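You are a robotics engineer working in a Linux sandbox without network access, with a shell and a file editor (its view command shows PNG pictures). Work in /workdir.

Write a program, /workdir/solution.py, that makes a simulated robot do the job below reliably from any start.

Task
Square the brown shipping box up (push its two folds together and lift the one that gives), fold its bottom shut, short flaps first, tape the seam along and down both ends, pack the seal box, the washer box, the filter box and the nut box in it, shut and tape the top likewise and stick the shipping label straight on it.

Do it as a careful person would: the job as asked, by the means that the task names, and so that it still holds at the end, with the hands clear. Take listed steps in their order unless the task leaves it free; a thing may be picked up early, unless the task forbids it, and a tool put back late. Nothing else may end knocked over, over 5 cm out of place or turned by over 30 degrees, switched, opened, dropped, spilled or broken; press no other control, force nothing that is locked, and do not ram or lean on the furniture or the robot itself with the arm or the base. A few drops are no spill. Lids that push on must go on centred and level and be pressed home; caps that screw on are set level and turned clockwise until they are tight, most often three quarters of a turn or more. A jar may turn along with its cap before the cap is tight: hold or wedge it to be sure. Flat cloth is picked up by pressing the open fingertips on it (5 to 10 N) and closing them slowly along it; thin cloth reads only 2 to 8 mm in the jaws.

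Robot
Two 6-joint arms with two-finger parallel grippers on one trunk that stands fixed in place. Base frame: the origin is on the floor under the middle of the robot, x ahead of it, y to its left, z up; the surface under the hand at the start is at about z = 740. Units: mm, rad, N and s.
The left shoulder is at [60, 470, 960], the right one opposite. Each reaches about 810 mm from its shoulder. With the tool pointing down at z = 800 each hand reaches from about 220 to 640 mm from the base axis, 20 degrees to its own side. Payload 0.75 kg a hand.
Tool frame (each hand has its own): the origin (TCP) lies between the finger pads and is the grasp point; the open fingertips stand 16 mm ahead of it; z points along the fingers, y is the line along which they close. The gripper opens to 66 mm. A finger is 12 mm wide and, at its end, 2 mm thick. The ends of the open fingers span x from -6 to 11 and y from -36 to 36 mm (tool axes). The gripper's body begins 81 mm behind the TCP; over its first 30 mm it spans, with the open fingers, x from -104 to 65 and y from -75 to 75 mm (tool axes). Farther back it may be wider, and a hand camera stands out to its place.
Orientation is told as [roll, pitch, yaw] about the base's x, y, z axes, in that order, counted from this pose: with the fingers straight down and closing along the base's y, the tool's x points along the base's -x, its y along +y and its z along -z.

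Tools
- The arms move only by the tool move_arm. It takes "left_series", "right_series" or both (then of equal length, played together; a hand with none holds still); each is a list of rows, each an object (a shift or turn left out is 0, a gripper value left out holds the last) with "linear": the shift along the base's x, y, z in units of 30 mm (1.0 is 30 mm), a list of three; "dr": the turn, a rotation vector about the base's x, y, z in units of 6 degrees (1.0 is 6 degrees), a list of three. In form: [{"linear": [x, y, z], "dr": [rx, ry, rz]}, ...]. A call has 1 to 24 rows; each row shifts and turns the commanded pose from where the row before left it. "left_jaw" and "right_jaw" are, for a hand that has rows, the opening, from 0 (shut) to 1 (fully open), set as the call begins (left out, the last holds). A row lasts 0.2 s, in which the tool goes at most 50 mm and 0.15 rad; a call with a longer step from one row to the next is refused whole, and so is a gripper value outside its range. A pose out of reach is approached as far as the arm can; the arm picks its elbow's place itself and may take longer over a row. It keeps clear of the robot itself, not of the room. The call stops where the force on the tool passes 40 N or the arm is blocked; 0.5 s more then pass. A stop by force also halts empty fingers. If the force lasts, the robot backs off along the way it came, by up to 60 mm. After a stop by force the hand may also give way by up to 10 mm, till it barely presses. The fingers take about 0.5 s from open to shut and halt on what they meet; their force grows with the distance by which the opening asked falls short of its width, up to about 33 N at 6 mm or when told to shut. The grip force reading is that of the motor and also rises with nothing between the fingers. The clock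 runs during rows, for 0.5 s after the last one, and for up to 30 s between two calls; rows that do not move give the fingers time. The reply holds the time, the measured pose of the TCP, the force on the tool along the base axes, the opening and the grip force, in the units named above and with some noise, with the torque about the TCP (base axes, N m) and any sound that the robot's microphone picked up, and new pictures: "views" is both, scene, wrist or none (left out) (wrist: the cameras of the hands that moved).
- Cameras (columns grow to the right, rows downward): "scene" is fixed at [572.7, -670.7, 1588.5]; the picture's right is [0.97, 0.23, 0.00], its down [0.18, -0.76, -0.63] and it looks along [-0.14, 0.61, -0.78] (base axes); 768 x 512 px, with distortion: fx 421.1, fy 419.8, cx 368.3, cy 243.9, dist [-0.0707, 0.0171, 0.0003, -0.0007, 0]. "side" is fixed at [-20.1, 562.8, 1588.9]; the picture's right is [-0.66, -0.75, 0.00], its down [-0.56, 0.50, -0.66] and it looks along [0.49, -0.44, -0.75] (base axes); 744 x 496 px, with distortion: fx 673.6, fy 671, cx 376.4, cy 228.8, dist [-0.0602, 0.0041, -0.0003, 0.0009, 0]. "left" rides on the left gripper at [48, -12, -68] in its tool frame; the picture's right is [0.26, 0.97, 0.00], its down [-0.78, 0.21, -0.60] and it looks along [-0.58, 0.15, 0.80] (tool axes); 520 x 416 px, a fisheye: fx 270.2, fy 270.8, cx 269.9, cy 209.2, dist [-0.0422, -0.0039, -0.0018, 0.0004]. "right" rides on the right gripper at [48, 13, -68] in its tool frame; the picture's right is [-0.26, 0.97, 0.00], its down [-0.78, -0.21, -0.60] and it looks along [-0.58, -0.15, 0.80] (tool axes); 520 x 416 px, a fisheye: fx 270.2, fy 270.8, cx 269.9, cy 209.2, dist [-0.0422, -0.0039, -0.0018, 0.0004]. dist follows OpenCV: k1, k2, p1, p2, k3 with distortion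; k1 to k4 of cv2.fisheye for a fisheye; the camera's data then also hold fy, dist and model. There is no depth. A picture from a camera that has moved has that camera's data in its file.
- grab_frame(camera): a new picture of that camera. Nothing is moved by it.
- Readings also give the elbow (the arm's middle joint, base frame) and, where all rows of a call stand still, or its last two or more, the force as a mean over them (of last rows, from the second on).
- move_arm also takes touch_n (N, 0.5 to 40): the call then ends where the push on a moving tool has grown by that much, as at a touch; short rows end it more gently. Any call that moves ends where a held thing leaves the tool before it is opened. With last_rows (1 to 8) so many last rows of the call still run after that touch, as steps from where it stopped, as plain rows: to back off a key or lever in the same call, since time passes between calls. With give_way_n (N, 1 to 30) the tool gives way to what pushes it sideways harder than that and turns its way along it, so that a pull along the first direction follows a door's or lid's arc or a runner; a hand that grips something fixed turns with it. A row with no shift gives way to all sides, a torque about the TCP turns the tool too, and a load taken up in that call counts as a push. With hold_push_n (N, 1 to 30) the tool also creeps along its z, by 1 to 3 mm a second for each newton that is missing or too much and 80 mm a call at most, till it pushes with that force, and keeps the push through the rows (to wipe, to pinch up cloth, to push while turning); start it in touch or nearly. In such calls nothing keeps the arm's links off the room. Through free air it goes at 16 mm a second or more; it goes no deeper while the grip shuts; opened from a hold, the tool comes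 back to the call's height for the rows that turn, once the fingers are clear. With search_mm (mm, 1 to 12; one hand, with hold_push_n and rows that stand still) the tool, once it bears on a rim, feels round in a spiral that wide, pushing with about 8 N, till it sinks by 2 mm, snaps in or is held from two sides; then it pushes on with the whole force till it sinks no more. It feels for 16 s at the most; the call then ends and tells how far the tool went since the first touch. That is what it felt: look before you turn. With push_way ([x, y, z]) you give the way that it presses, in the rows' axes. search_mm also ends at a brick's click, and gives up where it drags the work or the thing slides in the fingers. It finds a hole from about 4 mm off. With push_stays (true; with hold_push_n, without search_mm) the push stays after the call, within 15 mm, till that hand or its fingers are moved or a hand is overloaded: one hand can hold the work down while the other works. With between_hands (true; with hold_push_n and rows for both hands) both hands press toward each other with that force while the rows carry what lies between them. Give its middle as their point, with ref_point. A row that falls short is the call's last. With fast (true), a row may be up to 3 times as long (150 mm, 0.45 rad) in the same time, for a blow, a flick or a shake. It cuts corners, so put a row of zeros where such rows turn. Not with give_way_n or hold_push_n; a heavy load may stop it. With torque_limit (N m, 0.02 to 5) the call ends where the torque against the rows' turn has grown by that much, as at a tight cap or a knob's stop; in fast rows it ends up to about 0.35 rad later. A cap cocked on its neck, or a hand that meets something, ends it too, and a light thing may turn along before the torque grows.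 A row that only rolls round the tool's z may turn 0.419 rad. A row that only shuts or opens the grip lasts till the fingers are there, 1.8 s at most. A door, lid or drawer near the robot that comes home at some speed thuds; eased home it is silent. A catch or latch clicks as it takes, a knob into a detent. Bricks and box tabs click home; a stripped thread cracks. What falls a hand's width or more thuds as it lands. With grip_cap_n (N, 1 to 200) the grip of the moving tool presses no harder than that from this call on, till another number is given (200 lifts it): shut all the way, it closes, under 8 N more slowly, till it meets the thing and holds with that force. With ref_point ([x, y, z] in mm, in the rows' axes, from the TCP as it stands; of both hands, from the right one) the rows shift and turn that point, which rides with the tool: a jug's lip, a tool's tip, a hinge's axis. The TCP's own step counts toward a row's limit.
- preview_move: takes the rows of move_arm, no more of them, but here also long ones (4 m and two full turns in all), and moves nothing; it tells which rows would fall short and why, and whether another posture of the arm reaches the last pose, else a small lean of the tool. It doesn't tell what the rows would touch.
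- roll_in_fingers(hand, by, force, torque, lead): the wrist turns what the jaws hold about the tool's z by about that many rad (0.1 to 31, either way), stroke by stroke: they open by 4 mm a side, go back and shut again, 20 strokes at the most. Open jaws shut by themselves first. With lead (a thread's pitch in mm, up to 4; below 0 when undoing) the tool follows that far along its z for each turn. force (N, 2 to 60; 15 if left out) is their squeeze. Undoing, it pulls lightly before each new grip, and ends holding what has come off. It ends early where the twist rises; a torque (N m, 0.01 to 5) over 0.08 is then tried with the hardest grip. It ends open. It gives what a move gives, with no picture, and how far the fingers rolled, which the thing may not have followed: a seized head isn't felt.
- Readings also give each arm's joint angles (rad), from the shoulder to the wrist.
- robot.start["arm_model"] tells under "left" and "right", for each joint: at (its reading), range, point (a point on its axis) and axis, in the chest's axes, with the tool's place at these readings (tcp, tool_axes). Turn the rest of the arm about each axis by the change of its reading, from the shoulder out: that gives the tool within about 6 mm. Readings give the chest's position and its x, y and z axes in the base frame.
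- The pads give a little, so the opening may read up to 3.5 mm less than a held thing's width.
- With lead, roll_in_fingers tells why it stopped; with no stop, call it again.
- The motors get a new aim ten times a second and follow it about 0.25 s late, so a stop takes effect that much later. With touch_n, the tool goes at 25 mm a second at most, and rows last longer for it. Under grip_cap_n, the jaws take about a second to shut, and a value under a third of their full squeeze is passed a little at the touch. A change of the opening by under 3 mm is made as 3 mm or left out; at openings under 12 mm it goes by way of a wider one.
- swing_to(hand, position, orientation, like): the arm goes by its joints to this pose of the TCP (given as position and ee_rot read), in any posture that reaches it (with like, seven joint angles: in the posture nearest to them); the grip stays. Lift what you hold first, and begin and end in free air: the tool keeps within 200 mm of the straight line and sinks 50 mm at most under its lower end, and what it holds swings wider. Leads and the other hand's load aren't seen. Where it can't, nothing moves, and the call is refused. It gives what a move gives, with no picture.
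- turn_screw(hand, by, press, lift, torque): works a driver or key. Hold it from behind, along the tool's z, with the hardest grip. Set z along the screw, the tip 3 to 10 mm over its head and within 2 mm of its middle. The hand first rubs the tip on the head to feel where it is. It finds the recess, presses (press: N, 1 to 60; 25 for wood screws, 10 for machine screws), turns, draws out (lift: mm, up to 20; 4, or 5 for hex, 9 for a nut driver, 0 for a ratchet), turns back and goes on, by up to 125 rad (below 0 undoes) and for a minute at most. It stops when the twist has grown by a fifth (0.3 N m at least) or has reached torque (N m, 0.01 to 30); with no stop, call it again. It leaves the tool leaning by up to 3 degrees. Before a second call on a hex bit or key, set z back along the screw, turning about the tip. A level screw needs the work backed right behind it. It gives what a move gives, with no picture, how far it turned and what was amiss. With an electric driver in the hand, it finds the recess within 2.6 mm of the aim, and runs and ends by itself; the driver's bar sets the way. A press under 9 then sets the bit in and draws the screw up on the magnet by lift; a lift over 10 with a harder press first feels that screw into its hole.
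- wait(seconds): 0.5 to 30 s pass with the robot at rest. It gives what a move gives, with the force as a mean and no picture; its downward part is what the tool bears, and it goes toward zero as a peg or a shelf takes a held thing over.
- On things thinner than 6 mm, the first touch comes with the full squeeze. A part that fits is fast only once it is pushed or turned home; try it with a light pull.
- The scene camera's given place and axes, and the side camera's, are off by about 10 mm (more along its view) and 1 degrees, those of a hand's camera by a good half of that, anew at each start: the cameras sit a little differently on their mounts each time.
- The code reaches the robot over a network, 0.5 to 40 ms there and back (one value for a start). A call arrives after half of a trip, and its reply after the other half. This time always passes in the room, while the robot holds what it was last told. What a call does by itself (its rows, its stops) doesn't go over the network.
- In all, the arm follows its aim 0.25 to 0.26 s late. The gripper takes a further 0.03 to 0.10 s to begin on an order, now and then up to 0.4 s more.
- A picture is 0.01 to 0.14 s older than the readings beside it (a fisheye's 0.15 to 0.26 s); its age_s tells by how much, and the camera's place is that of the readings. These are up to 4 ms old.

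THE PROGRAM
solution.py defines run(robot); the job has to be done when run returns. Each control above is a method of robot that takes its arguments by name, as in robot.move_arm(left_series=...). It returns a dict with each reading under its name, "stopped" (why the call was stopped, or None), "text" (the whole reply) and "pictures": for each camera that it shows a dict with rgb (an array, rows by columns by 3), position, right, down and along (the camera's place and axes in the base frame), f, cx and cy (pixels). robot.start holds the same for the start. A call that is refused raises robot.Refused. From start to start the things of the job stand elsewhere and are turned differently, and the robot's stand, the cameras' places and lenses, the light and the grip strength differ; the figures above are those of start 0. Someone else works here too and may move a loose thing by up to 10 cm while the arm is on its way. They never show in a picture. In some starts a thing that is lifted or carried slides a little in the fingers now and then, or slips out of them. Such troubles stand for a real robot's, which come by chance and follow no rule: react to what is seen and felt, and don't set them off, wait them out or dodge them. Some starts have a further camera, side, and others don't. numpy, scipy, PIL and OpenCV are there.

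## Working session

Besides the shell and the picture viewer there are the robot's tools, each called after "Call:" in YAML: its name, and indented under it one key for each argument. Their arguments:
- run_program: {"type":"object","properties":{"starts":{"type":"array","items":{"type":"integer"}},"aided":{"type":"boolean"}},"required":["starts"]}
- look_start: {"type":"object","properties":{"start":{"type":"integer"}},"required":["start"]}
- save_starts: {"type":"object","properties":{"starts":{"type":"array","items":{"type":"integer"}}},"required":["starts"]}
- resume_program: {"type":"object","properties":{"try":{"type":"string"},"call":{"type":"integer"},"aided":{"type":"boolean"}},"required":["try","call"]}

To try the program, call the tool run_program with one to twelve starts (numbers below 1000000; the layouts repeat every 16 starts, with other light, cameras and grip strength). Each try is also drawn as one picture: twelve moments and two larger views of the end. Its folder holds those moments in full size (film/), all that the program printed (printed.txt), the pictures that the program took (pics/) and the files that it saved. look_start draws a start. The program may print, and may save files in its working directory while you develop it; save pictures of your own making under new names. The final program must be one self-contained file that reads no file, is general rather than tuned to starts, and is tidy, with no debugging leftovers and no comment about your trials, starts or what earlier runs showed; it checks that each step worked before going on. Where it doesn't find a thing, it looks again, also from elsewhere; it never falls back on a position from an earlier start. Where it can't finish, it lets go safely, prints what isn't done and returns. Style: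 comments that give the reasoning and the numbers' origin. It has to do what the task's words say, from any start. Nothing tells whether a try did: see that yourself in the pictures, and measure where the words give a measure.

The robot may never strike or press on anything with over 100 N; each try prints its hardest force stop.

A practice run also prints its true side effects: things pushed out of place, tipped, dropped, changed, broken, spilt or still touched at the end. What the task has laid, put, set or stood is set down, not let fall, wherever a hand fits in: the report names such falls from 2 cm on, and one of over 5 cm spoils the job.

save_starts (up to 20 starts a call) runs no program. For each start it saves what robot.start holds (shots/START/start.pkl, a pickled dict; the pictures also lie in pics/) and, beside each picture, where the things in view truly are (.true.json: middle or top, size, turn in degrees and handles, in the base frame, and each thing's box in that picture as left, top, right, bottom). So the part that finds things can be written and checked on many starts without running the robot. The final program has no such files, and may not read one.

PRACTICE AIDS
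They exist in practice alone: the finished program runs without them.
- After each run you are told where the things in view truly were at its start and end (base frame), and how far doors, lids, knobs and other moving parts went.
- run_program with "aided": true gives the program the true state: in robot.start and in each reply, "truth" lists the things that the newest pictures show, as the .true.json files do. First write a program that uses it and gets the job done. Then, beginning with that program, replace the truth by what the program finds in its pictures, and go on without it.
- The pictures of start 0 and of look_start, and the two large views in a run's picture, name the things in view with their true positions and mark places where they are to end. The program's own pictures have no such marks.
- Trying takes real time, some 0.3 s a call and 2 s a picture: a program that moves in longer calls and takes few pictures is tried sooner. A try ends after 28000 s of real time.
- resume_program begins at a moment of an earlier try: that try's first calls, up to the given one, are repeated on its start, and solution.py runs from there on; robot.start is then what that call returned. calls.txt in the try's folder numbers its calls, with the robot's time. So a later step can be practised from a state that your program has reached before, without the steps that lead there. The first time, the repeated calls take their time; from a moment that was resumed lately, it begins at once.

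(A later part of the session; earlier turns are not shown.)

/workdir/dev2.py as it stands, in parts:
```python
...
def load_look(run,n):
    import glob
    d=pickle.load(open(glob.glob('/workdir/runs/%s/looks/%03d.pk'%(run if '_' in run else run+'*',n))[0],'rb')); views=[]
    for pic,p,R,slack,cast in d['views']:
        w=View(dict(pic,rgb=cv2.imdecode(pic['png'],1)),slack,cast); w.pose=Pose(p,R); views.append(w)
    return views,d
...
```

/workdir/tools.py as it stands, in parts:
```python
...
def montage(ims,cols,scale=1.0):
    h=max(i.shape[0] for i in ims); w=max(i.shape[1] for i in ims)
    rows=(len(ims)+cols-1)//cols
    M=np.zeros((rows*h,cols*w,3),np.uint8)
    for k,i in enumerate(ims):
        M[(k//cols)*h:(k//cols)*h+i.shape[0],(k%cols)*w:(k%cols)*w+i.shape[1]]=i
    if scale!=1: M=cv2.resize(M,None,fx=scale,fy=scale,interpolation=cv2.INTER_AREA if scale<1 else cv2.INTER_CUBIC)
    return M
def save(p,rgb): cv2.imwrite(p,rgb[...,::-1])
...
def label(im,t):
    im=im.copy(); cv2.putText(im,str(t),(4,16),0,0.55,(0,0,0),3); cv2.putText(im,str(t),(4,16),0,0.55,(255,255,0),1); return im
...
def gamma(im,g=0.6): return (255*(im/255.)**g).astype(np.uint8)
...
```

View /workdir/tmp/v.png

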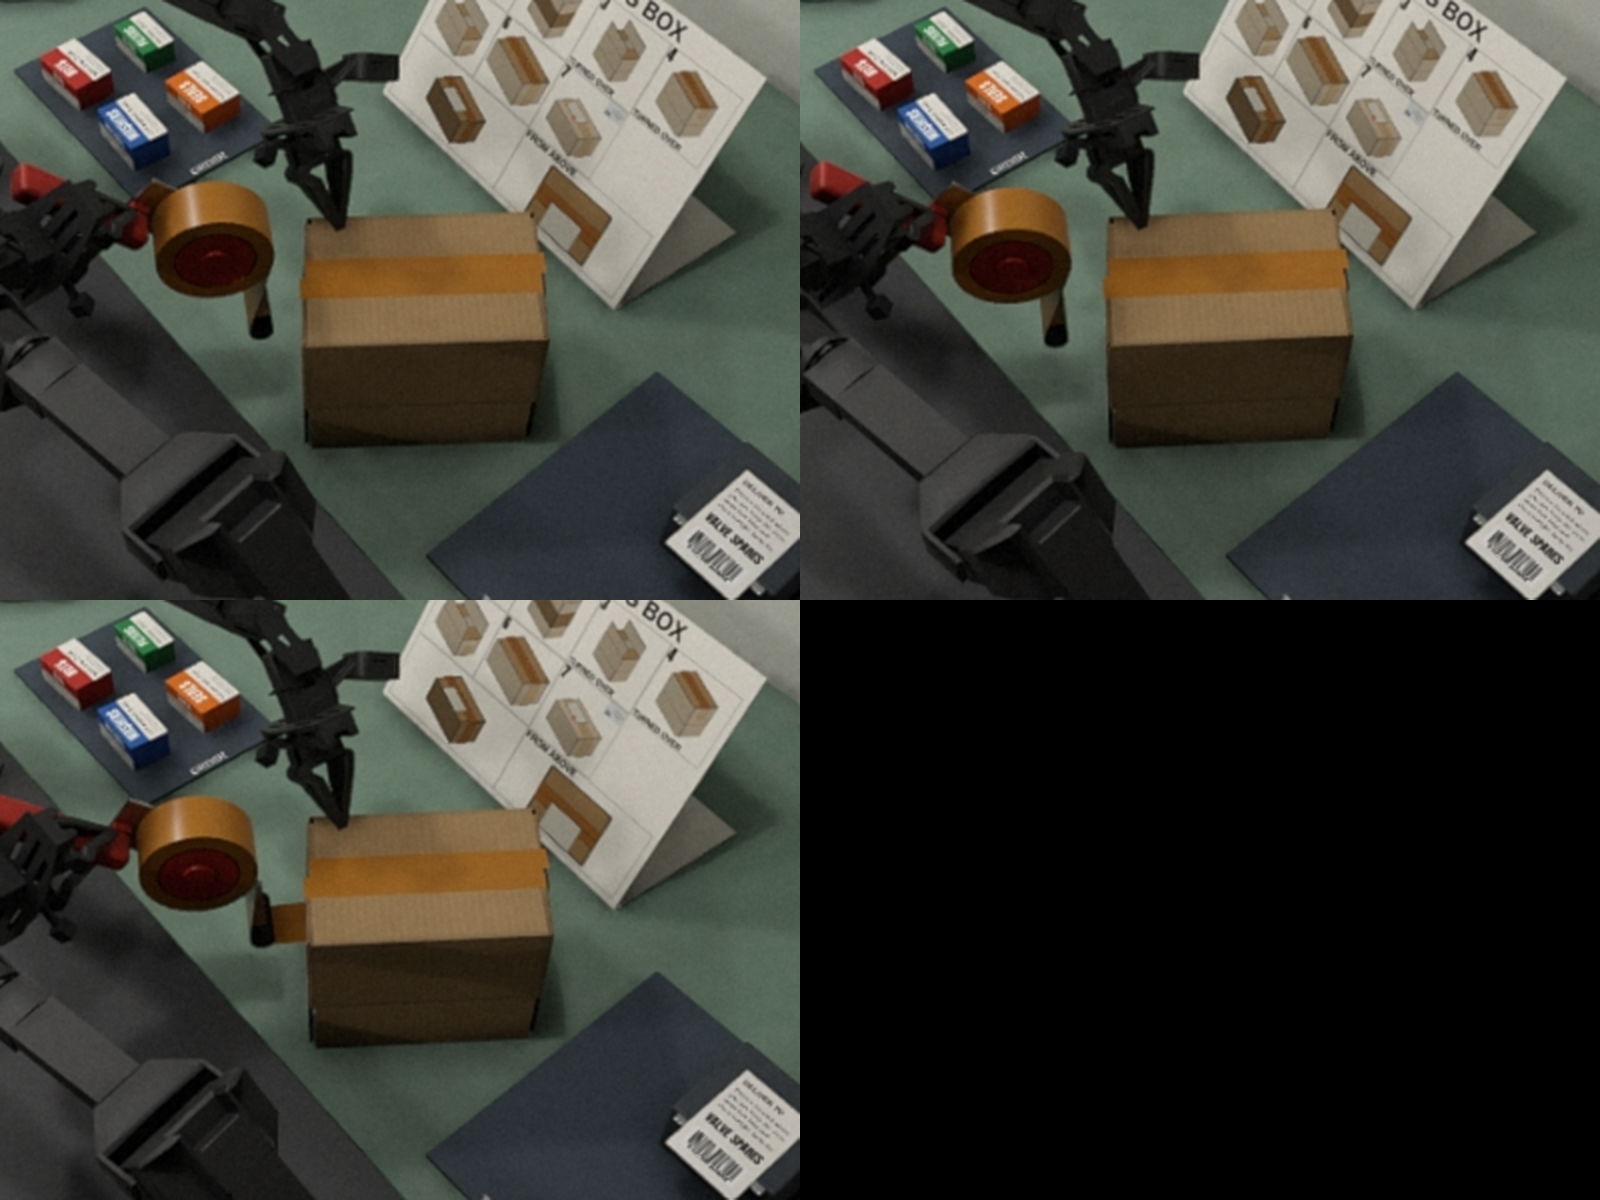

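```bash
cd /workdir; cat dev2.py; cat src/shapes.py; head -5 runs/102_start198/calls.txt | cut -c1-300; ls runs/102_start198; cat tmp/tk.py
```

```text
from dev import *
from seeing import *
import json,time,traceback
def truth_of(rig): return getattr(rig,'truth',{})
class Spy:
    """passes calls on, keeps the newest truth and counts"""
    def __init__(self,robot): self._r=robot; self.start=robot.start; self.Refused=robot.Refused; self.n=0; self.T={}; self.last=robot.start
    def __getattr__(self,name):
        f=getattr(self._r,name)
        def call(**k):
            r=f(**k); self.n+=1
            if r.get('truth'): self.T.update(things(r)); self.now=things(r)
            if 'left_position' in r: self.last=r
            for l in r.get('text','').split('\n'):
                if l.startswith('heard') and not set(l[7:].split(', '))<={'rip','snap'} or 'slip' in l or 'left the' in l or 'leaves' in l: P('   HEARD',l[:120])
            return r
        return call
class LRig(Rig):
    nlook=0
    def play(self,paths,jaws=None,**o):
        fr=[f for f in traceback.extract_stack() if '/src/' in f.filename and 'motion' not in f.filename or f.filename.endswith('built.py') and f.name not in dir(Rig)]
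        at=(fr[-1].name,fr[-1].lineno) if fr else ''
        try: Rig.play(self,paths,jaws,**o)
        except Snag as e:
            P('   STOP',at,str(e)[:70],{h:f0(np.degrees(self.joints(h))) for h in paths}); raise
        short=[k[:40]+':'+str(v)[:60] for k,v in self.reply.items() if ' hand' in k]
        if short: P('   SHORT',at,short)
    def reach(self,*a,**k):
        try: Rig.reach(self,*a,**k)
        except Snag as e:
            if 'its place' in str(e): P('   SNAG reach',traceback.extract_stack()[-2].name,traceback.extract_stack()[-2].lineno)
            raise
    def gunlog(self,T,G):
        import exp3
        K=exp3.gun_pose(self); I=self.robot.T; side='bottom' if T.p[2]>880 else 'top'
        c,m=T.inv()@(self.aim['right']@G.inv()).p,T.inv()@(self.pose('right')@G.inv()).p; t=vec(0,0,0); dl=0; sh=vec(0,0)
        if K is not None and 'front %s flap'%side in I and 'back %s flap'%side in I:
            a,b=vec(*I['front %s flap'%side]['centre']),vec(*I['back %s flap'%side]['centre']); yaw=(I['brown shipping box']['yaw']+32+45)%90-45-32
            B=level([*(a+b)[:2]/2,919.75 if side=='bottom' else 845.5],yaw); g=K.inv()@self.pose('right'); t=B.inv()@K.p; dl=np.degrees(np.arctan2(-g.R[2,2],g.R[0,2])); sh=(T.inv()@B.p)[:2]
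        heard=''.join(l[7:] for l in self.reply['text'].split('\n') if l.startswith('heard')); tilt=0 if K is None else np.degrees(np.arctan2((T.R.T@K.R[:,0])[0],-K.R[2,0]))
        P('   tk c%-16s m%-16s t%-16s%1s box%s dl%.0f w%.1f tilt%.0f F%s %s'%(f0(c),f0(m),f0(t),'S' if 'snap' in self.reply['text'] else '',f0(sh),dl,self.width('right'),tilt,f0(T.R.T@self.force('right')),heard))
    def rolled(self,F):
        I=things(self.reply); b=I.get('brown shipping box')
        k=[k for k in ('front top flap','back top flap') if k in I]
        if not b or not k: return '?'
        w=I.get('back wall') if k[0][0]=='b' else b
        if not w: return '?'
        d=F.R.T@(vec(*I[k[0]]['centre'])-w['centre']); c=F.inv()@vec(*b['centre'])
        if os.environ.get('FILM'): self.robot.grab_frame(camera='scene')
        return 'roll %.0f ctr %s F %s %s'%(np.degrees(np.arctan2(d[0],-d[2])),f0(c),f0(F.R.T@self.force('left')),f0(F.R.T@self.force('right')))
    def packed(self,T):
        I=self.robot.T; b=I['inside']; B=level([*b['top'][:2],T.p[2]],b['yaw']); B=B if B.R[0,0]*T.R[0,0]+B.R[1,0]*T.R[1,0]>0 else B@Pose(R=turn(Z,180))
        P('   in box',' '.join('%s %s y%.0f t%d'%(k[:3],f0(B.inv()@vec(*t['centre'])),(t['yaw']-azimuth_of(B.R[:,0])+45)%180-45,t['tilt']) for k,t in I.items() if k in('seal box','washer box','filter box','nut box','shipping label') and np.linalg.norm(vec(*t['centre'])-T.p)<150))
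    def griplog(self,G):
        import exp3; self.track=[]
        P('   seen grip',f1(G.p),'delta %.1f'%np.degrees(np.arctan2(-G.R[2,2],G.R[0,2])),'twist %.1f'%np.degrees(np.arcsin(G.R[1,2]))); exp3.true_grip(self)
    def look(self,*hands):
        views=Rig.look(self,*hands); os.makedirs('looks',exist_ok=True); LRig.nlook+=1
        pickle.dump(dict(hands=hands,truth=dict(self.robot.T),t=self.reply['t'],tool={h:(self.pose(h).p,self.pose(h).R) for h in HANDS},
            views=[(dict({k:v for k,v in w.pic.items() if k!='rgb'},png=cv2.imencode('.png',w.rgb)[1]),w.pose.p,w.pose.R,self.slack,self.cast[h]) for h,w in zip(hands,views)]),open('looks/%03d.pk'%LRig.nlook,'wb'))
        return views
    def seen(self,what,views,fit):
        P('  see#%d'%LRig.nlook,what,'q%.2f n%d'%(fit.quality,fit.found),f0(fit.x),'|',tstr(self.robot.now if hasattr(self.robot,'now') else {},what))
    def note(self,tag,*more):
        if more: return P(tag,*[f1(m) if isinstance(m,np.ndarray) and m.ndim==1 else ('%.1f'%m if isinstance(m,float) else m) for m in more])
        P(tag,' '.join('%s e%s F%s'%(h[0],f0(self.pose(h).p-self.aim[h].p),f0(self.force(h))) for h in HANDS),tstr(things(self.reply),'box'))
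def tstr(T,what):
    if 'box' in what and not any(n in what for n in ('seal','washer','filter','nut')):
        b=T.get('brown shipping box',{}); w=T.get('left wall',{}).get('now') or (180-T['back wall']['now'] if 'back wall' in T else -1)
        return '%s y%s t%s c%.0f '%(f0(b.get('centre',[])),b.get('yaw'),b.get('tilt'),w)+' '.join('%s=%.0f'%(k[0]+k.split()[1][0],T[k]['now']) for k in sorted(T,key=lambda k:(k.split()+[''])[1]+k) if k.endswith('flap') and abs(T[k]['now'])>1.5)
    for k,t in T.items():
        if 'centre' in t and k.split()[-2:]==what.split()[-2:] or ('label' in what and 'label' in k): return '%s y%s t%s'%(f0(t['centre']),t['yaw'],t['tilt'])
    return ''
def load_look(run,n):
    import glob
    d=pickle.load(open(glob.glob('/workdir/runs/%s/looks/%03d.pk'%(run if '_' in run else run+'*',n))[0],'rb')); views=[]
    for pic,p,R,slack,cast in d['views']:
        w=View(dict(pic,rgb=cv2.imdecode(pic['png'],1)),slack,cast); w.pose=Pose(p,R); views.append(w)
    return views,d
NAMES='survey square_box stand_up fold1 tape1 turn_over pack fold2 tape2 stick_label'.split()
def drive(robot,resume=None,until=None,steps=None):
    """resume: (run folder, step name)"""
    import main
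    spy=Spy(robot); job=main.Job(LRig(spy)); steps=steps or list(zip(NAMES,[s for _,s in main.STEPS])); names=[n for n,_ in steps]
    first=0
    if resume:
        S=pickle.load(open('/workdir/runs/%s/ck_%s.pk'%resume,'rb')); job.__dict__.update(S['job']); job.rig.__dict__.update(S['rig']); first=names.index(resume[1]) if resume[1] in names else 0
    try:
        for name,s in steps[first:]+[('end',main.clear_hands)]:
            job.rig.wait(0.5)
            pickle.dump(dict(t=job.rig.reply['t'],job={k:v for k,v in job.__dict__.items() if k!='rig'},rig={k:v for k,v in job.rig.__dict__.items() if k not in('robot','reply','views')}),open('ck_%s.pk'%name,'wb'))
            P('=== %s t%.0f n%d'%(name,job.rig.reply['t'],spy.n))
            if name==until: break
            s(job)
    except Trouble as e: P('TROUBLE',e)
    except Exception: P(traceback.format_exc()[-900:])
from vision import *

TABLE = 740.0
# The box: half sizes inside and over the walls, flap length and board thickness (mm).
INNER_L, INNER_W, HALF_L, HALF_W, HALF_H, FLAP, BOARD = 110.0, 75.0, 113.5, 78.5, 52.75, 76.0, 3.5
# Half lengths of walls and flaps, and half heights to the creases: the two ends first, then the two sides.
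WALL_HALF, FLAP_HALF, CREASE = vec(75, 75, 110, 110), vec(72.35, 72.35, 107.35, 107.35), vec(47, 47, 51, 51)


def turns(axis, degrees):
    return Rotation.from_rotvec(np.radians(degrees)[:, None] * axis).as_matrix()


def box_slabs(corner, up, down):
    """Walls and flaps (left, right, near, far) about the box's middle, for corner angles and flap angles."""
    n = len(corner)
    c, s, o = np.cos(np.radians(corner)), np.sin(np.radians(corner)), np.zeros(n)
    across, end, x, y = np.column_stack([-c, s, o]), np.column_stack([s, c, o]), np.tile(X, (n, 1)), np.tile(Y, (n, 1))
    out, along = np.stack([-end, end, -y, y], 1), np.stack([across, across, x, x], 1)
    middle = np.stack([-INNER_L * x, INNER_L * x, -INNER_W * across, INNER_W * across], 1) + BOARD / 2 * out
    p, R = [middle], [np.stack([along, out, np.broadcast_to(Z, out.shape)], -1)]
    for way, angles in ((Z, up), (-Z, down)):
        c, s = np.cos(np.radians(angles))[..., None], np.sin(np.radians(angles))[..., None]
        p.append(middle + CREASE[:, None] * way + FLAP / 2 * (c * way - s * out))
        R.append(np.stack([along, c * out + s * way, c * way - s * out], -1))
    flaps = [(h, BOARD / 2, FLAP / 2) for h in FLAP_HALF]
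    return Slabs(np.hstack(p), np.concatenate(R, 1), [(h, BOARD / 2, k) for h, k in zip(WALL_HALF, CREASE)] + 2 * flaps)


LYING = np.column_stack([Y, Z, X])


def lying_box(v):
    """Values: x, y and z of the table under the middle of the wall that lies on it, yaw, corner angle."""
    n = len(v)
    body = box_slabs(v[:, 4], np.zeros((n, 4)), np.zeros((n, 4)))
    body.p = body.p - body.p[:, 2:3] + BOARD / 2 * Y
    return body.moved(v[:, :3], turns(Z, v[:, 3]) @ LYING)


def placed(body, pose, v):
    """The first six values shift and turn a body along and about the axes of `pose` (mm, degrees)."""
    return body.moved(pose @ v[:, :3], pose.R @ from_rotvec(np.radians(v[:, 3:6])))


def adjusted(pose, v):
    return pose @ Pose(v[:3], from_rotvec(np.radians(v[3:6])))


def standing_box(top, under):
    """Values: shift and turn of the top, corner angle, the four upper flaps' angles."""
    def shape(v):
        body = box_slabs(v[:, 6], v[:, 7:], np.full((len(v), 4), under))
        body.p = body.p - HALF_H * Z
        return placed(body, top, v)
    return shape


def rigid(parts, pose):
    """A thing made of (middle, turn about z, half sizes) cuboids."""
    middles, yaws, halves = (np.array(column, float) for column in zip(*parts))
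    return lambda v: placed(Slabs(middles[None], turns(Z, yaws)[None], halves), pose, v)


# The gun's axes: origin in the roller's middle, x away from the handle, y towards the roll, z along the axles.
# The handle is one cuboid; eight more, turned against each other, make up the round roll.
GUN = [((-228, 33.5, 0), 0, (60, 10.5, 16.5))] + [((-104.5, 60, 0), 22.5 * k, (53, 10.5, 24)) for k in range(8)]
TAPE_RUN = ((-33, 34, 0), -62, (38, 0.5, 24))


def finger_edges(width):
    """The open fingers' outline as their own camera sees it: the end, the pad's far edge and the back's near edge."""
    lines = []
    for s in (-1, 1):
        y = s * width / 2
        lines += [((-0.6, y, 16), (6.8, y, 16), Z), ((-2.3, y + s * 0.2, 14), (-17.3, y + s * 4.0, -29), -X),
                  ((8.2, y + s * 3.0, 14), (15.1, y + s * 16.5, -19), s * Y)]
    edges = strokes(lines, 1.5)
    return lambda v: Wire(np.zeros((len(v), 3)), np.tile(np.eye(3), (len(v), 1, 1)), *edges)
1 1.1 s wait
2 3.8 s move_arm
3 4.8 s wait
4 4.9 s grab_frame
5 5.0 s grab_frame
calls.txt
ck_fold1.pk
ck_fold2.pk
ck_pack.pk
ck_square_box.pk
ck_stand_up.pk
ck_survey.pk
ck_tape1.pk
ck_tape2.pk
ck_turn_over.pk
film
film.png
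log.txt
looks
pics
printed.txt
solution.py
import glob,re,sys,numpy as np
def strips(pre):
  for f in sorted(glob.glob('/workdir/runs/%s*/log.txt'%pre)):
    L=open(f).read().split('\n'); cur=[]; top=None; grip=None
    for l in L:
        if l.startswith('   top') and not cur: top=l[7:]
        if 'seen grip' in l: grip=l
        m=re.search(r'tk c\[(.*?)\] +m\[(.*?)\] +t\[(.*?)\] *(S?) +box\[(.*?)\] dl(-?\d+) w([\d.]+)',l)
        if m: cur.append(dict(c=np.array(m[1].split(),int),m=np.array(m[2].split(),int),t=np.array(m[3].split(),int),S=m[4],box=np.array(m[5].split(),int),dl=int(m[6]),w=float(m[7])))
        if l.startswith('tape '):
            if cur: yield f.split('/')[-2],top,grip,cur,l[5:].split()
            cur=[]
if __name__=='__main__':
  for run,top,grip,cur,res in strips(sys.argv[1]):
    k=[i for i,p in enumerate(cur) if p['c'][0]<-135]
    if not k: print(run,'short',res); continue
    k=k[0]
    print(run[9:],top.split()[2][:3],res[1],'|',' '.join('%4d,%3d,%3d%1s'%(*p['t'],p['S']) for p in cur[k-1:k+6]),'| m',' '.join('%4d,%3d,%3d'%(*p['m'],) for p in cur[k+1:k+3]),'dl',cur[k+2]['dl'],'S' in [p['S'] for p in cur[k+6:]])
```

```bash
cd /workdir; cat src/motion.py; cat src/boxwork.py src/main.py
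```

```text
from contextlib import suppress
from shapes import *

HANDS = ('left', 'right')
# How far each joint trails its command through friction (rad).
PLAY = vec(0.004, 0.010, 0.010, 0.003, 0.004, 0.003)
# The joints' stiffness (N m/rad), from how far each gives under a known load.
STIFFNESS = vec(80, 175, 220, 35, 150, 10)
TIP = vec(2, 0, 16)
# Where each hand's camera is meant to sit, from the robot's description.
MOUNT = {hand: Pose([47.6, -12.5 * s, -68.5], Rotation.from_matrix(np.column_stack(
    [[0.255 * s, 0.967, 0], [-0.776, 0.205 * s, -0.596], [-0.577, 0.151 * s, 0.803]])).as_matrix())
    for hand, s in SIDE.items()}


def capped(v, limit):
    return v * min(1.0, limit / (np.linalg.norm(v) + 1e-9))


def tip_pose(point, R, local=(3, 0, 16)):
    return Pose(np.asarray(point, float) - R @ vec(*local), R)


def nudged(hand, pose, q, change):
    """The pose after a small change of the joint angles q."""
    shift = jacobian(hand, q) @ change
    return Pose(pose.p + 1000 * shift[:3], from_rotvec(shift[3:]) @ pose.R)


class Snag(Exception):
    """A move that was stopped by a force or a lost grip, or that did not have its effect."""


class Rig:
    def __init__(self, robot):
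        self.robot = robot
        self.reply = robot.start
        self.offsets = {h: np.zeros(6) for h in HANDS}
        self.mount = dict(MOUNT)
        self.slack = (10.0, 3.0)
        self.cast = {h: np.zeros(2) for h in HANDS}
        self.aim = {h: self.pose(h) for h in HANDS}
        self.lead = {h: np.zeros(6) for h in HANDS}
        self.views = []

    def pose(self, hand):
        R = Rotation.from_euler('xyz', self.reply[hand + '_ee_rot']).as_matrix() @ TOOL_DOWN
        return nudged(hand, Pose(self.reply[hand + '_position'], R), self.joints(hand), self.offsets[hand])

    def force(self, hand):
        return vec(*self.reply[hand + '_force'])

    def width(self, hand):
        return self.reply[hand + '_gripper_width']

    def joints(self, hand):
        return np.delete(self.reply[hand + '_joint angles'], 2)

    def solve(self, hand, pose):
        return joints_for(hand, pose, np.sign(self.joints(hand)[4]))[0]

    def loaded(self, hand, pose, *loads):
        """What to command for the soft arm to stand at `pose` while it exerts (force, point of the tool) pairs."""
        q = self.solve(hand, pose)
        at, axes, points = forward(hand, q)
        torque = sum(np.cross(axes, at @ point - points) @ force / 1000 for force, point in loads)
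        bent = forward(hand, q + torque / STIFFNESS)[0]
        return Pose(pose.p + bent.p - at.p, bent.R)

    def anchor(self, *hands):
        for hand in hands:
            self.aim[hand] = self.pose(hand)

    def _rows(self, hand, path):
        def command(pose, q, lead):
            return nudged(hand, pose, q, PLAY * lead - self.offsets[hand])

        q, lead = self.solve(hand, self.aim[hand]), self.lead[hand]
        at, rows = command(self.aim[hand], q, lead), []
        for pose in path:
            q_next = self.solve(hand, pose)
            lead, q = np.clip(lead + wrap(q_next - q) / 0.003, -1, 1), q_next
            to = command(pose, q, lead)
            step, spin = to.p - at.p, rotvec(to.R @ at.R.T)
            step *= min(1, 49.5 / (np.linalg.norm(step) + 1e-9))
            spin *= min(1, 0.149 / (np.linalg.norm(spin) + 1e-9))
            rows.append({'linear': (step / 30).tolist(), 'dr': (np.degrees(spin) / 6).tolist()})
            at = Pose(at.p + step, from_rotvec(spin) @ at.R)
        self.aim[hand], self.lead[hand] = path[-1], lead
        return rows

    def play(self, paths, jaws=None, **options):
        """Runs lists of poses, one a row, in calls of 24 rows at most."""
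        count = max(len(p) for p in paths.values())
        paths = {h: list(p) + [p[-1]] * (count - len(p)) for h, p in paths.items()}
        for first in range(0, count, 24):
            args = dict(options)
            for hand, path in paths.items():
                args[hand + '_series'] = self._rows(hand, path[first:first + 24])
                if jaws and hand in jaws:
                    args[hand + '_jaw'] = float(np.clip(jaws[hand] / 66, 0, 1))
            self.reply = self.robot.move_arm(**args)
            if self.reply['stopped']:
                # A stop also ends whatever press the other hand was keeping up.
                self.lead = {h: np.zeros(6) for h in HANDS}
                self.anchor(*HANDS)
                raise Snag(self.reply['stopped'])
            short = [h for h in paths if any(key.startswith(h + ' hand') and 'reach' in key for key in self.reply)]
            self.anchor(*short)

    def move(self, left=None, right=None, step=30.0, jaws=None, rest=0, **options):
        """Straight moves through the given poses (one or a list a hand), both hands in step."""
        ways = {h: ([w] if isinstance(w, Pose) else list(w)) for h, w in zip(HANDS, (left, right)) if w is not None}
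        for h in (jaws or {}):
            ways.setdefault(h, [self.aim[h]])
        paths = {h: [] for h in ways}
        at = {h: self.aim[h] for h in ways}
        for k in range(max(len(w) for w in ways.values())):
            to = {h: w[min(k, len(w) - 1)] for h, w in ways.items()}
            n = max(max(np.linalg.norm(to[h].p - at[h].p) / step,
                        np.linalg.norm(rotvec(to[h].R @ at[h].R.T)) / min(0.12, step / 150)) for h in ways)
            n = max(1, int(np.ceil(n - 1e-6)))
            for h in ways:
                paths[h] += [at[h].towards(to[h], (i + 1) / n) for i in range(n)]
            at = to
        for h in ways:
            paths[h] += [at[h]] * rest
        self.play(paths, jaws, **options)

    def travel(self, left=None, right=None, jaws=None, **options):
        """A move through free air with the joints turning evenly, which keeps the wrists from stretching straight."""
        ways = {h: ([w] if isinstance(w, Pose) else list(w)) for h, w in zip(HANDS, (left, right)) if w is not None}
        paths = {}
        for hand, way in ways.items():
            q = [self.solve(hand, pose) for pose in [self.aim[hand]] + way]
            path = []
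            for a, b in zip(q, q[1:]):
                fine = [forward(hand, a + (b - a) * s)[0] for s in np.linspace(0, 1, 9)]
                need = max(max(np.linalg.norm(v.p - u.p) / 42, np.linalg.norm(rotvec(v.R @ u.R.T)) / 0.13)
                           for u, v in zip(fine, fine[1:]))
                n = max(1, int(np.ceil(max(8 * need, np.abs(b - a).max() / 0.2))))
                path += [forward(hand, a + (b - a) * (i + 1) / n)[0] for i in range(n)]
            paths[hand] = path
        self.play(paths, jaws, **options)

    def rise(self, height, *hands):
        """Straight up, for those of the hands whose fingertips are lower."""
        low = {h: self.aim[h].shifted((height - self.aim[h].p[2]) * Z) for h in hands if self.aim[h].p[2] < height - 5}
        if low:
            with suppress(Snag):
                self.move(**low)

    def reach(self, left=None, right=None, within=2.5, **options):
        """A move through free air, made good from the readings until the hands stand where they should."""
        goals = {h: (w if isinstance(w, Pose) else w[-1]) for h, w in zip(HANDS, (left, right)) if w is not None}
        self.move(left, right, **options)
        for _ in range(3):
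            self.anchor(*goals)
            off = {h: g for h, g in goals.items() if np.linalg.norm(self.pose(h).p - g.p) > within
                   or np.linalg.norm(rotvec(self.pose(h).R @ g.R.T)) > within / 100}
            if not off:
                break
            self.move(**off, step=10)
        self.anchor(*goals)
        if any(np.linalg.norm(self.pose(h).p - g.p) > 15 for h, g in goals.items()):
            raise Snag('a hand does not get to its place')

    def wait(self, seconds):
        self.reply = self.robot.wait(seconds=seconds)

    def look(self, *hands):
        """Pictures from the hands' cameras, once the arms have come to rest."""
        self.wait(0.5)
        views = [View(self.robot.grab_frame(camera=h)['pictures'][h], self.slack, self.cast[h]) for h in hands]
        for hand, view in zip(hands, views):
            view.pose = self.pose(hand) @ self.mount[hand]
        self.views = views
        return views

    def compliance(self, hand, pose, point=TIP):
        """How far (mm) a point of the tool gives for each newton on it."""
        at, axes, points = forward(hand, self.solve(hand, pose))
        J = np.cross(axes, at @ point - points).T
        return J @ (J / STIFFNESS).T / 1000

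    def push(self, paths, forces, limit=18.0, gain=0.6, step=8.0, every=2):
        """Leads the fingertips along paths against a load. The expected forces are fed forward, and what the
        tips still lag behind is turned into more force, up to `limit` newtons."""
        trim = {h: np.zeros(3) for h in paths}
        count = len(next(iter(paths.values())))
        for first in range(0, count, every):
            ways = {}
            for h in paths:
                ways[h] = []
                for pose, force in list(zip(paths[h], forces[h]))[first:first + every]:
                    ways[h].append(self.loaded(h, pose, (capped(force + trim[h], limit), TIP)))
            self.move(**ways, step=step)
            for h in paths:
                k = min(first + every, count) - 1
                lag = paths[h][k] @ TIP - self.pose(h) @ TIP
                # Joint friction takes up about 3 mm, which is no sign of a missing force.
                more = np.linalg.solve(self.compliance(h, paths[h][k]) + np.eye(3), lag)
                trim[h] = capped(forces[h][k] + trim[h] + gain * more, limit) - forces[h][k]
from motion import *


class Trouble(Exception):
    """A step that cannot be finished."""


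def hand_axes(azimuth, dip, roll=0.0):
    return tool_axes(heading(azimuth, dip), heading(azimuth + 90)) @ turn(Z, roll)


def azimuth_of(direction):
    return np.degrees(np.arctan2(direction[1], direction[0]))


def level(point, yaw):
    return Pose(point, turn(Z, yaw))


def touching(point, normal, R, width=0.0):
    """Tool pose whose fingertips, `width` apart, just touch the plane through `point` with this outward normal."""
    reach = 6 * abs(R[:, 0] @ normal) + (2 + width / 2) * abs(R[:, 1] @ normal)
    return tip_pose(point + normal * reach, R, (2, 0, 16))


def apart(a, b):
    """Distance (mm) and angle (degrees) between two poses."""
    return np.linalg.norm(a.p - b.p), np.degrees(np.linalg.norm(rotvec(a.R @ b.R.T)))


def first_in_reach(hand, poses):
    """The first pose that leaves the arm 10 mm of reach and its joints 2 degrees, or else the last one."""
    for pose in poses:
        q, spare = joints_for(hand, pose)
        if spare > 10 and np.all(np.abs(q - (JOINT_HIGH + JOINT_LOW) / 2) < (JOINT_HIGH - JOINT_LOW) / 2 - 0.035):
            break
    return pose


def park(rig, *hands):
    """Out of the other hand's way, higher than anything on the table."""
    for _ in range(3):
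        with suppress(Snag):
            return rig.travel(**{h: Pose([320, 400 * SIDE[h], 1100], hand_axes(-20 * SIDE[h], 75)) for h in hands})


def withdraw(rig, height):
    """After a snag: lets go of any flap, and takes both hands straight up."""
    rig.anchor(*HANDS)
    for _ in range(3):
        with suppress(Snag):
            rig.move(jaws={h: max(rig.width(h), 20) for h in HANDS}, rest=2, grip_cap_n=200)
            rig.move(**{h: rig.aim[h] @ Pose(-15 * Z) for h in HANDS}, step=10)
            rig.rise(height, *HANDS)
            return
from labelling import *


class Job:
    """What is known of the things on the table."""

    def __init__(self, rig):
        self.rig = rig
        self.lying = self.box = self.spot = None
        # Where the gun was seen last, where it belongs, and where it was left (None while it is in use).
        self.gun = self.home = self.idle = None


STEPS = (('find the box and the tape gun', survey), ('square the box up', square_box), ('stand it bottom up', stand_up),
         ('fold the bottom shut', fold_flaps), ('tape the bottom', tape_seam), ('turn the box over', turn_over),
         ('pack the four small boxes', pack), ('fold the top shut', fold_flaps), ('tape the top', tape_seam),
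         ('stick the label on', stick_label))


def clear_hands(job):
    with suppress(Snag, Trouble, job.rig.robot.Refused):
        if job.home and not job.idle:
            stow_gun(job)
    with suppress(Snag, job.rig.robot.Refused):
        withdraw(job.rig, TABLE + 300)
        park(job.rig, *HANDS)


def run(robot):
    job = Job(Rig(robot))
    for k, (_, step) in enumerate(STEPS):
        try:
            step(job)
        except (Snag, Trouble, robot.Refused) as why:
            print('Stopped: %s. Not done: %s.' % (why, '; '.join(words for words, _ in STEPS[k:])))
            break
    clear_hands(job)
```

```bash
cd /workdir; ./py tmp/tk.py 102 | cut -c1-220
```

```text
194 917 ##### | -120, -1,  4  -140,  3,  7  -126,  2,-16  -125,  4,-19  -125,  2,-39  -127,  5,-59  -126,  5,-74  | m -126,  1,-10 -120,  1, -8 dl 49 True
194 843 ##### | -119, -3,  4  -137,  3, 11  -126,  0,-17  -125, -1,-19  -126,  0,-39  -126,  1,-59S -127,  0,-75  | m -124,  1,-12 -119,  1,-10 dl 51 True
196 917 ##### | -122,  2,  4  -138,  5,  9  -127,  4,-18  -127,  5,-22  -127,  7,-40  -127,  7,-61  -127,  6,-75  | m -127,  2,-11 -120,  1,-10 dl 49 True
196 843 ##### | -117,  3,  8  -135,  7, 10  -125,  4,-15  -126,  3,-18  -125,  4,-40  -125,  5,-58S -125,  5,-73  | m -125,  0, -9 -119,  0, -6 dl 48 True
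198 917 ##### | -109, -7, 10  -140, -2, -2  -126, -2,-17  -127,  4,-27  -126,  1,-51  -128,  2,-71  -128,  2,-79  | m -125,  4, -8 -114,  3, -7 dl 38 True
198 917 ##### | -125, -9,  1  -143, -2,  0  -125, -6, -5  -127, -2,-18  -128,  0,-47  -127,  1,-65  -126, -1,-76  | m -123,  3,  2 -114,  0, -2 dl 38 False
198 843 ----- | -105,  0, 10  -129,  5,  8  -125, -1,-20  -126, -2,-30  -125, -2,-46  -125, -4,-68  -126, -4,-82  | m -127,  0,-12 -113,  0,-10 dl 41 True
198 843 ----- | -108, -5, 10  -139,  0,  0  -125, -5,-17  -126, -2,-25  -126, -1,-44  -126,  0,-64  -125,  0,-79  | m -124, -1,-12 -114,  0,-10 dl 38 False
198 843 ----- | -106, -3, 11  -135,  1,  3  -126, -5,-17  -126,  1,-26  -127,  3,-45  -126,  1,-64  -126,  1,-79  | m -125,  0,-12 -114,  0,-11 dl 35 False
198 843 ----- | -107, -2, 11  -136, -1,  3  -125, -4,-17  -125, -3,-25  -124, -1,-42  -126, -2,-63  -126, -2,-78  | m -124,  0,-12 -113,  1, -9 dl 39 False
199 917 ##### | -114, -1, 11  -140,  7,  4  -126, -1,-19  -128,  6,-26  -127,  3,-51  -127,  3,-69  -127,  4,-81  | m -127,  1,-12 -116,  2, -9 dl 38 True
199 844 ##### | -118, -1,  5  -136,  9, 10  -125,  2,-14  -126, -1,-21  -126,  0,-41  -126,  3,-62S -124,  0,-76  | m -125,  0,-10 -116,  1, -7 dl 50 True
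200 917 ##### | -121,  3,  5  -140,  9, 13  -127,  8,-17  -126, 11,-19S -127, 10,-42  -126,  8,-59  -126, 10,-74  | m -126,  1,-13 -118,  3, -9 dl 45 True
200 917 ##### | -121,  0,  5  -142,  6, 10  -126,  3,-15  -125,  5,-18  -127,  6,-38  -127,  5,-57  -126,  4,-71  | m -124,  2,-11 -118,  2,-10 dl 46 True
200 917 ##### | -121,  6,  6S -140, 12, 11  -125,  9,-12  -127, 10,-17  -125,  9,-36  -127,  7,-56  -127,  7,-72  | m -123,  2,-10 -116,  2, -8 dl 47 True
200 843 ----- | -119, 26,  9  -136, 27, 16  -127, 27,-13  -128, 29,-18  -127, 29,-37  -126, 28,-57  -128, 27,-72  | m -125,  2,-10 -118,  3, -8 dl 40 False
200 843 ##### | -120,  0,  4  -139, 10, 10  -124,  4,-14  -125,  6,-17  -126,  8,-37  -127,  7,-59S -126,  7,-73  | m -125,  2,-11 -119,  3, -8 dl 47 True
200 843 ##### | -126, -3, -1  -143, -1, -2  -126, -1,-15  -125,  0,-20  -125,  1,-37  -125,  3,-59  -125,  5,-73  | m -122,  1,-11 -116,  2,-10 dl 47 False
201 917 ##### | -111, -3, 11  -140, -1,  2  -127, -3,-15  -126,  3,-20  -126,  2,-44  -127,  4,-61  -126,  3,-76  | m -124,  3,-11 -113,  2, -8 dl 38 True
201 843 ----- | -110, -5, 10  -136,  2,  2  -125, -4,-12  -125, -2,-18  -125, -3,-40  -125, -2,-60  -125, -1,-74  | m -125,  0, -9 -116,  0, -7 dl 39 False
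201 843 ##### | -108, -6, 10  -134, -2,  4  -126, -5, -6  -125, -1,-14  -125, -2,-34  -126, -2,-55S -126, -3,-69  | m -125,  3, -3 -112,  3, -1 dl 39 True
202 917 ##### | -125, -4,  0  -142,  3,  4  -127, -1,-17  -125, -1,-18  -126,  2,-39  -128,  0,-60  -125,  2,-74  | m -125,  2,-10 -120,  0, -7 dl 51 True
202 843 ----- | -124, -2, -1  -140,  7,  2  -126,  2,-15  -126,  0,-18  -127,  3,-38  -125,  3,-57S -126,  2,-72  | m -122,  1,-10 -117,  1, -8 dl 40 True
202 843 ##### | -119,  7,  5  -136, 15, 12  -127,  6,-18  -126,  7,-20  -126, 10,-39  -126,  8,-59S -126,  7,-75  | m -124,  0,-11 -121,  1,-10 dl 40 True
203 917 ##### | -126, -9, -3  -144,  1,  2  -125, -3,-17  -127,  2,-24  -126, -3,-47  -126,  1,-63  -126, -1,-78  | m -121,  2, -9 -112,  2, -7 dl 39 True
203 844 ----- | -103, -4, 12  -139,  1, -1  -126, -3,-17  -126,  3,-25  -127,  2,-45  -126,  4,-64  -126,  4,-77  | m -122,  1,-10 -112,  1, -9 dl 36 True
203 844 ----- | -109, -6, 11  -138,  2,  5  -126, -2,-17  -126,  3,-24  -125, -1,-44  -125,  2,-63  -125,  3,-78  | m -123,  2,-12 -111,  2, -9 dl 37 False
203 844 ----- | -109, -4, 11  -140,  1,  2  -126, -3,-16  -127,  2,-22  -126,  2,-43  -125,  1,-61  -125,  2,-77  | m -123,  1,-10 -112,  1, -8 dl 38 False
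203 844 ----- | -119,  0,  9S -135,  9, 20  -124,  1,-16  -126,  2,-27  -124,  1,-45  -126,  2,-66  -125,  1,-79  | m -123,  1,-12 -110,  1,-10 dl 39 False
205 918 ##### | -113,  3, 11  -137,  7, 10  -126,  2,-16  -125,  6,-19  -127,  5,-40  -125,  2,-59  -125,  2,-76  | m -128,  1,-10 -119,  2, -8 dl 49 True
205 844 ##### | -116, -1,  8  -135,  6, 11  -124, -1,-13  -126,  2,-18  -126,  0,-39  -125,  0,-59  -124,  1,-75  | m -125,  0,-10 -117,  2, -7 dl 52 True
206 917 ##### | -112, -1, 11  -138,  0,  8  -126, -1,-19  -127,  1,-27  -127,  1,-49  -127,  2,-67  -129,  2,-79  | m -125,  1,-11 -114,  2, -8 dl 40 True
206 843 ----- | -124,-10, -1  -140,  1,  5  -126, -6,-15  -125, -1,-22  -125, -1,-42  -126, -3,-64  -126, -3,-79  | m -124,  0, -9 -113,  2, -7 dl 41 False
206 843 ----- | -108,  3, 11  -136,  4,  4  -126,  2,-16  -126,  3,-25  -125,  3,-44  -126,  4,-64  -127,  2,-80  | m -124,  1,-11 -114,  2, -9 dl 44 False
206 843 ----- | -110,  0, 10  -137,  3,  2  -127, -2,-16  -125,  1,-24  -125,  4,-43  -125,  1,-62  -125,  3,-79  | m -123, -1,-10 -112,  1, -9 dl 39 False
206 843 ----- | -118,  0,  6  -138,  3, 11  -126,  1,-10  -125,  3,-16  -125,  1,-36  -124,  4,-56  -124,  1,-72  | m -124,  1, -5 -114,  1, -3 dl 40 True
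207 917 ----- | -126, -6, -3  -143,  5,  2  -125, -3,-15  -127,  2,-25  -124, -1,-47  -125,  0,-63  -126,  1,-78  | m -122,  1,-11 -111,  2, -9 dl 39 False
207 917 ----- | -119,  6,  8  -139, 11,  9  -126,  6,-19  -127,  8,-27  -128,  8,-48  -126,  6,-66  -125,  6,-77  | m -124,  2,-11 -114,  1, -9 dl 39 True
207 917 ----- | -121,  2,  5  -140,  9, 13  -126,  6,-14  -126,  9,-21  -125,  7,-41  -125,  5,-60  -126,  5,-76  | m -124,  3, -7 -112,  3, -4 dl 38 True
207 917 ----- | -113, -2, 11  -142,  3,  2  -125,  0,-16  -125,  6,-24  -125,  5,-50  -127,  6,-64  -126,  4,-78  | m -123,  3,-10 -113,  3, -8 dl 36 False
```

```bash
cd /workdir; grep -n "see#\|^tape\|===" runs/102_start198/log.txt | sed -n '/tape2/,$p' | cut -c1-150 | head -40; cat show.py | head -40
```

```text
192:=== tape2 t1006 n712
194:  see#66 the box q0.93 n139 [1 0 -0 0 -0 -0 88 88 91 86 87] | [328 -98 792] y149.0 t90 c88 bb=90 fb=90 rb=90 bt=90 ft=90 lt=92 rt=90
196:  see#67 the tape gun q0.71 n55 [26 8 0 0 0 -11] | 
197:  see#68 the tape gun q0.70 n46 [-1 1 0 0 0 -0] | [461 -225 775] y-11.0 t0
198:  see#69 the grip q0.55 n51 [6 0 -2 0 10 0] | 
223:  see#70 the grip q0.38 n15 [7 0 2 -1 1 -1] | 
224:  see#71 the tape gun q0.75 n64 [0 -2 0 0 0 -2] | [436 -235 775] y-2.0 t0
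225:  see#72 the box q0.87 n214 [-4 4 0 -0 -0 1 89 84 81 65 86] | [327 -93 792] y150.0 t90 c88 rb=90 bt=90 ft=90 lt=92 rt=90
227:tape ########### ----- -####
229:  see#74 the box q0.88 n110 [3 -3 -0 0 -0 0 89 90 90 56 80] | [329 -97 792] y150.0 t90 c88 bb=90 fb=90 rb=90 bt=90 ft=90 lt=92 rt=90
231:  see#75 the tape gun q0.77 n65 [0 -0 0 0 0 -0] | 
232:  see#76 the tape gun q0.66 n44 [-1 0 0 0 0 -0] | [436 -235 775] y-2.0 t0
233:  see#77 the grip q0.59 n58 [5 -0 -2 1 14 1] | 
258:  see#78 the grip q0.52 n22 [4 -0 2 0 2 -1] | 
259:  see#79 the tape gun q0.80 n67 [0 -1 0 0 0 -1] | [436 -234 775] y-2.0 t0
260:  see#80 the box q0.88 n213 [-5 6 0 -0 -0 0 89 85 82 66 83] | [327 -91 792] y151.0 t90 c88 rb=90 bt=90 ft=90 lt=92 rt=90
262:tape ########### ----- -####
264:  see#82 the box q0.90 n116 [4 -3 -0 0 -0 -0 89 84 89 63 82] | [329 -94 792] y151.0 t90 c89 bb=90 fb=90 rb=90 bt=90 ft=90 lt=92 rt=90
266:  see#83 the tape gun q0.79 n66 [0 -0 0 0 0 0] | 
267:  see#84 the tape gun q0.67 n45 [-0 0 0 0 0 -0] | [436 -234 775] y-2.0 t0
268:  see#85 the grip q0.62 n60 [1 -0 -4 0 17 1] | 
293:  see#86 the grip q0.47 n23 [3 -0 -2 -0 3 0] | 
294:  see#87 the tape gun q0.77 n65 [2 -2 0 0 0 -0] | [438 -235 775] y-1.0 t0
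295:  see#88 the box q0.87 n215 [-6 6 0 -1 -0 0 89 79 82 66 84] | [327 -88 792] y151.0 t90 c89 rb=90 bt=90 ft=90 lt=92 rt=90
297:tape ########### ----- #####
299:  see#90 the box q0.90 n112 [2 -2 -0 0 -0 -0 89 83 90 57 79] | [328 -89 792] y151.0 t90 c89 bb=90 fb=90 rb=90 bt=90 ft=90 lt=92 rt=90
301:  see#91 the tape gun q0.77 n64 [0 0 0 0 0 0] | 
302:  see#92 the tape gun q0.65 n44 [-1 0 0 0 0 -0] | [438 -235 775] y-1.0 t0
303:  see#93 the grip q0.61 n57 [1 -0 -1 1 15 1] | 
328:  see#94 the grip q0.50 n21 [4 -0 2 -0 2 -1] | 
329:  see#95 the tape gun q0.77 n65 [-1 -0 0 0 0 -0] | [434 -233 775] y-1.0 t0
330:  see#96 the box q0.87 n210 [-6 5 0 -0 -0 1 89 79 82 67 83] | [326 -83 792] y151.0 t90 c89 rb=90 bt=90 ft=90 lt=92 rt=90
332:tape ########### ----- #####
import sys,glob,json
from tools import *
# usage: show.py run cam idxs(comma, negative ok) [crop x0,y0,x1,y1] [scale] [cols]
run=glob.glob('/workdir/runs/'+sys.argv[1]+'*')[0] if '_' not in sys.argv[1] else '/workdir/runs/'+sys.argv[1]
fs=sorted(glob.glob(run+'/pics/*_%s.png'%sys.argv[2]),key=lambda f:int(f.split('/')[-1].split('_')[0]))
idx=range(len(fs)) if sys.argv[3]=='all' else [int(i) for i in sys.argv[3].split(',')]
ims=[]
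for i in idx:
    im=rd(fs[i])
    if len(sys.argv)>4 and sys.argv[4]!='-':
        x0,y0,x1,y1=map(int,sys.argv[4].split(',')); im=im[y0:y1,x0:x1]
    s=float(sys.argv[5]) if len(sys.argv)>5 else 1
    if s!=1: im=cv2.resize(im,None,fx=s,fy=s,interpolation=cv2.INTER_CUBIC if s>1 else cv2.INTER_AREA)
    ims.append(label(gamma(im,0.8),fs[i].split('/')[-1][:-4]))
cols=int(sys.argv[6]) if len(sys.argv)>6 else max(1,min(len(ims),1400//ims[0].shape[1]))
save('/workdir/tmp/v.png',montage(ims,cols))
```

```bash
cd /workdir; cat > tmp/lk.py <<'E'
import sys
sys.path.insert(0,'/workdir')
from dev2 import *
from tools import *
ims=[]
for a in sys.argv[1:]:
    run,n=a.split(':')[:2]; k=int(a.split(':')[2]) if a.count(':')>1 else None
    views,d=load_look(run,int(n))
    for i,v in enumerate(views):
        if k is None or k==i: ims.append(label(gamma(v.rgb,0.7),a))
save('/workdir/tmp/v.png',montage(ims,3))
E
./py tmp/lk.py 102_start198:73:0 102_start198:81:0 102_start198:97:0 102_start198:73:1 102_start198:97:1 102_start198:72:0; sed -n 199,227p runs/102_start198/log.txt | cut -c1-140
```

```text
   seen grip [-196.6 33.5 -1.7] delta 42.2 twist -0.4
   grip p [-196.0 35.4 -16.1] delta 39.4 twist 0.2 w 21.8
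   tk c[110 0 -57]      m[127 -3 -57]     t[126 -2 -62]      box[-3 -7] dl40 w21.8
   tk c[78 2 -57]       m[110 -2 -55]     t[127 0 -62]       box[-3 -7] dl40 w22.9
   tk c[78 4 -35]       m[108 -2 -35]     t[126 1 -41]     S box[-3 -7] dl40 w22.9
   tk c[90 5 -15]       m[108 5 -13]      t[126 7 -20]       box[-3 -7] dl40 w22.9
   tk c[100 4 12]       m[110 5 18]       t[111 7 11]        box[-3 -7] dl40 w21.8
   tk c[92 3 18]        m[99 5 18]        t[101 7 11]        box[-3 -7] dl40 w21.8
   tk c[80 1 -3]        m[95 10 18]       t[95 11 11]      S box[-3 -7] dl40 w21.8
   tk c[40 -5 -6]       m[57 6 18]        t[58 4 12]         box[-3 -7] dl41 w21.8
   tk c[-10 -6 -6]      m[11 2 17]        t[15 1 11]         box[-3 -7] dl41 w21.8
   tk c[-50 -6 -8]      m[-31 3 17]       t[-26 1 11]        box[-3 -7] dl41 w21.8
   tk c[-95 -7 -8]      m[-77 3 16]       t[-73 1 11]        box[-3 -7] dl41 w21.8
   tk c[-125 -7 -6]     m[-109 1 15]      t[-105 0 10]       box[-3 -7] dl41 w21.8
   tk c[-143 2 2]       m[-133 6 14]      t[-129 5 8]        box[-3 -7] dl41 w21.8
   tk c[-115 2 -3]      m[-127 0 -12]     t[-125 -1 -20]     box[-3 -7] dl41 w22.0
   tk c[-96 3 0]        m[-113 0 -10]     t[-126 -2 -30]     box[-3 -7] dl41 w23.2
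   tk c[-96 4 -25]      m[-113 0 -27]     t[-125 -2 -46]     box[-3 -7] dl42 w23.2
   tk c[-96 4 -45]      m[-113 -0 -47]    t[-125 -4 -68]     box[-3 -7] dl42 w23.2
   tk c[-96 5 -60]      m[-113 1 -61]     t[-126 -4 -82]     box[-3 -7] dl42 w23.2
   tk c[-150 5 -60]     m[-151 6 -55]     t[-165 4 -74]    S box[-3 -8] dl42 w23.2
   tk c[-155 4 -20]     m[-155 -1 -28]    t[-173 -3 -44]     box[-3 -8] dl42 w23.2
   tk c[-150 5 30]      m[-152 3 25]      t[-170 0 11]       box[-3 -8] dl42 w23.2
   tk c[-140 4 75]      m[-142 7 70]      t[-162 11 59]      box[-3 -8] dl40 w22.9
  see#70 the grip q0.38 n15 [7 0 2 -1 1 -1] | 
  see#71 the tape gun q0.75 n64 [0 -2 0 0 0 -2] | [436 -235 775] y-2.0 t0
  see#72 the box q0.87 n214 [-4 4 0 -0 -0 1 89 84 81 65 86] | [327 -93 792] y150.0 t90 c88 rb=90 bt=90 ft=90 lt=92 rt=90
   top [370.9 -20.9 843.8] -29.5
tape ########### ----- -####
```

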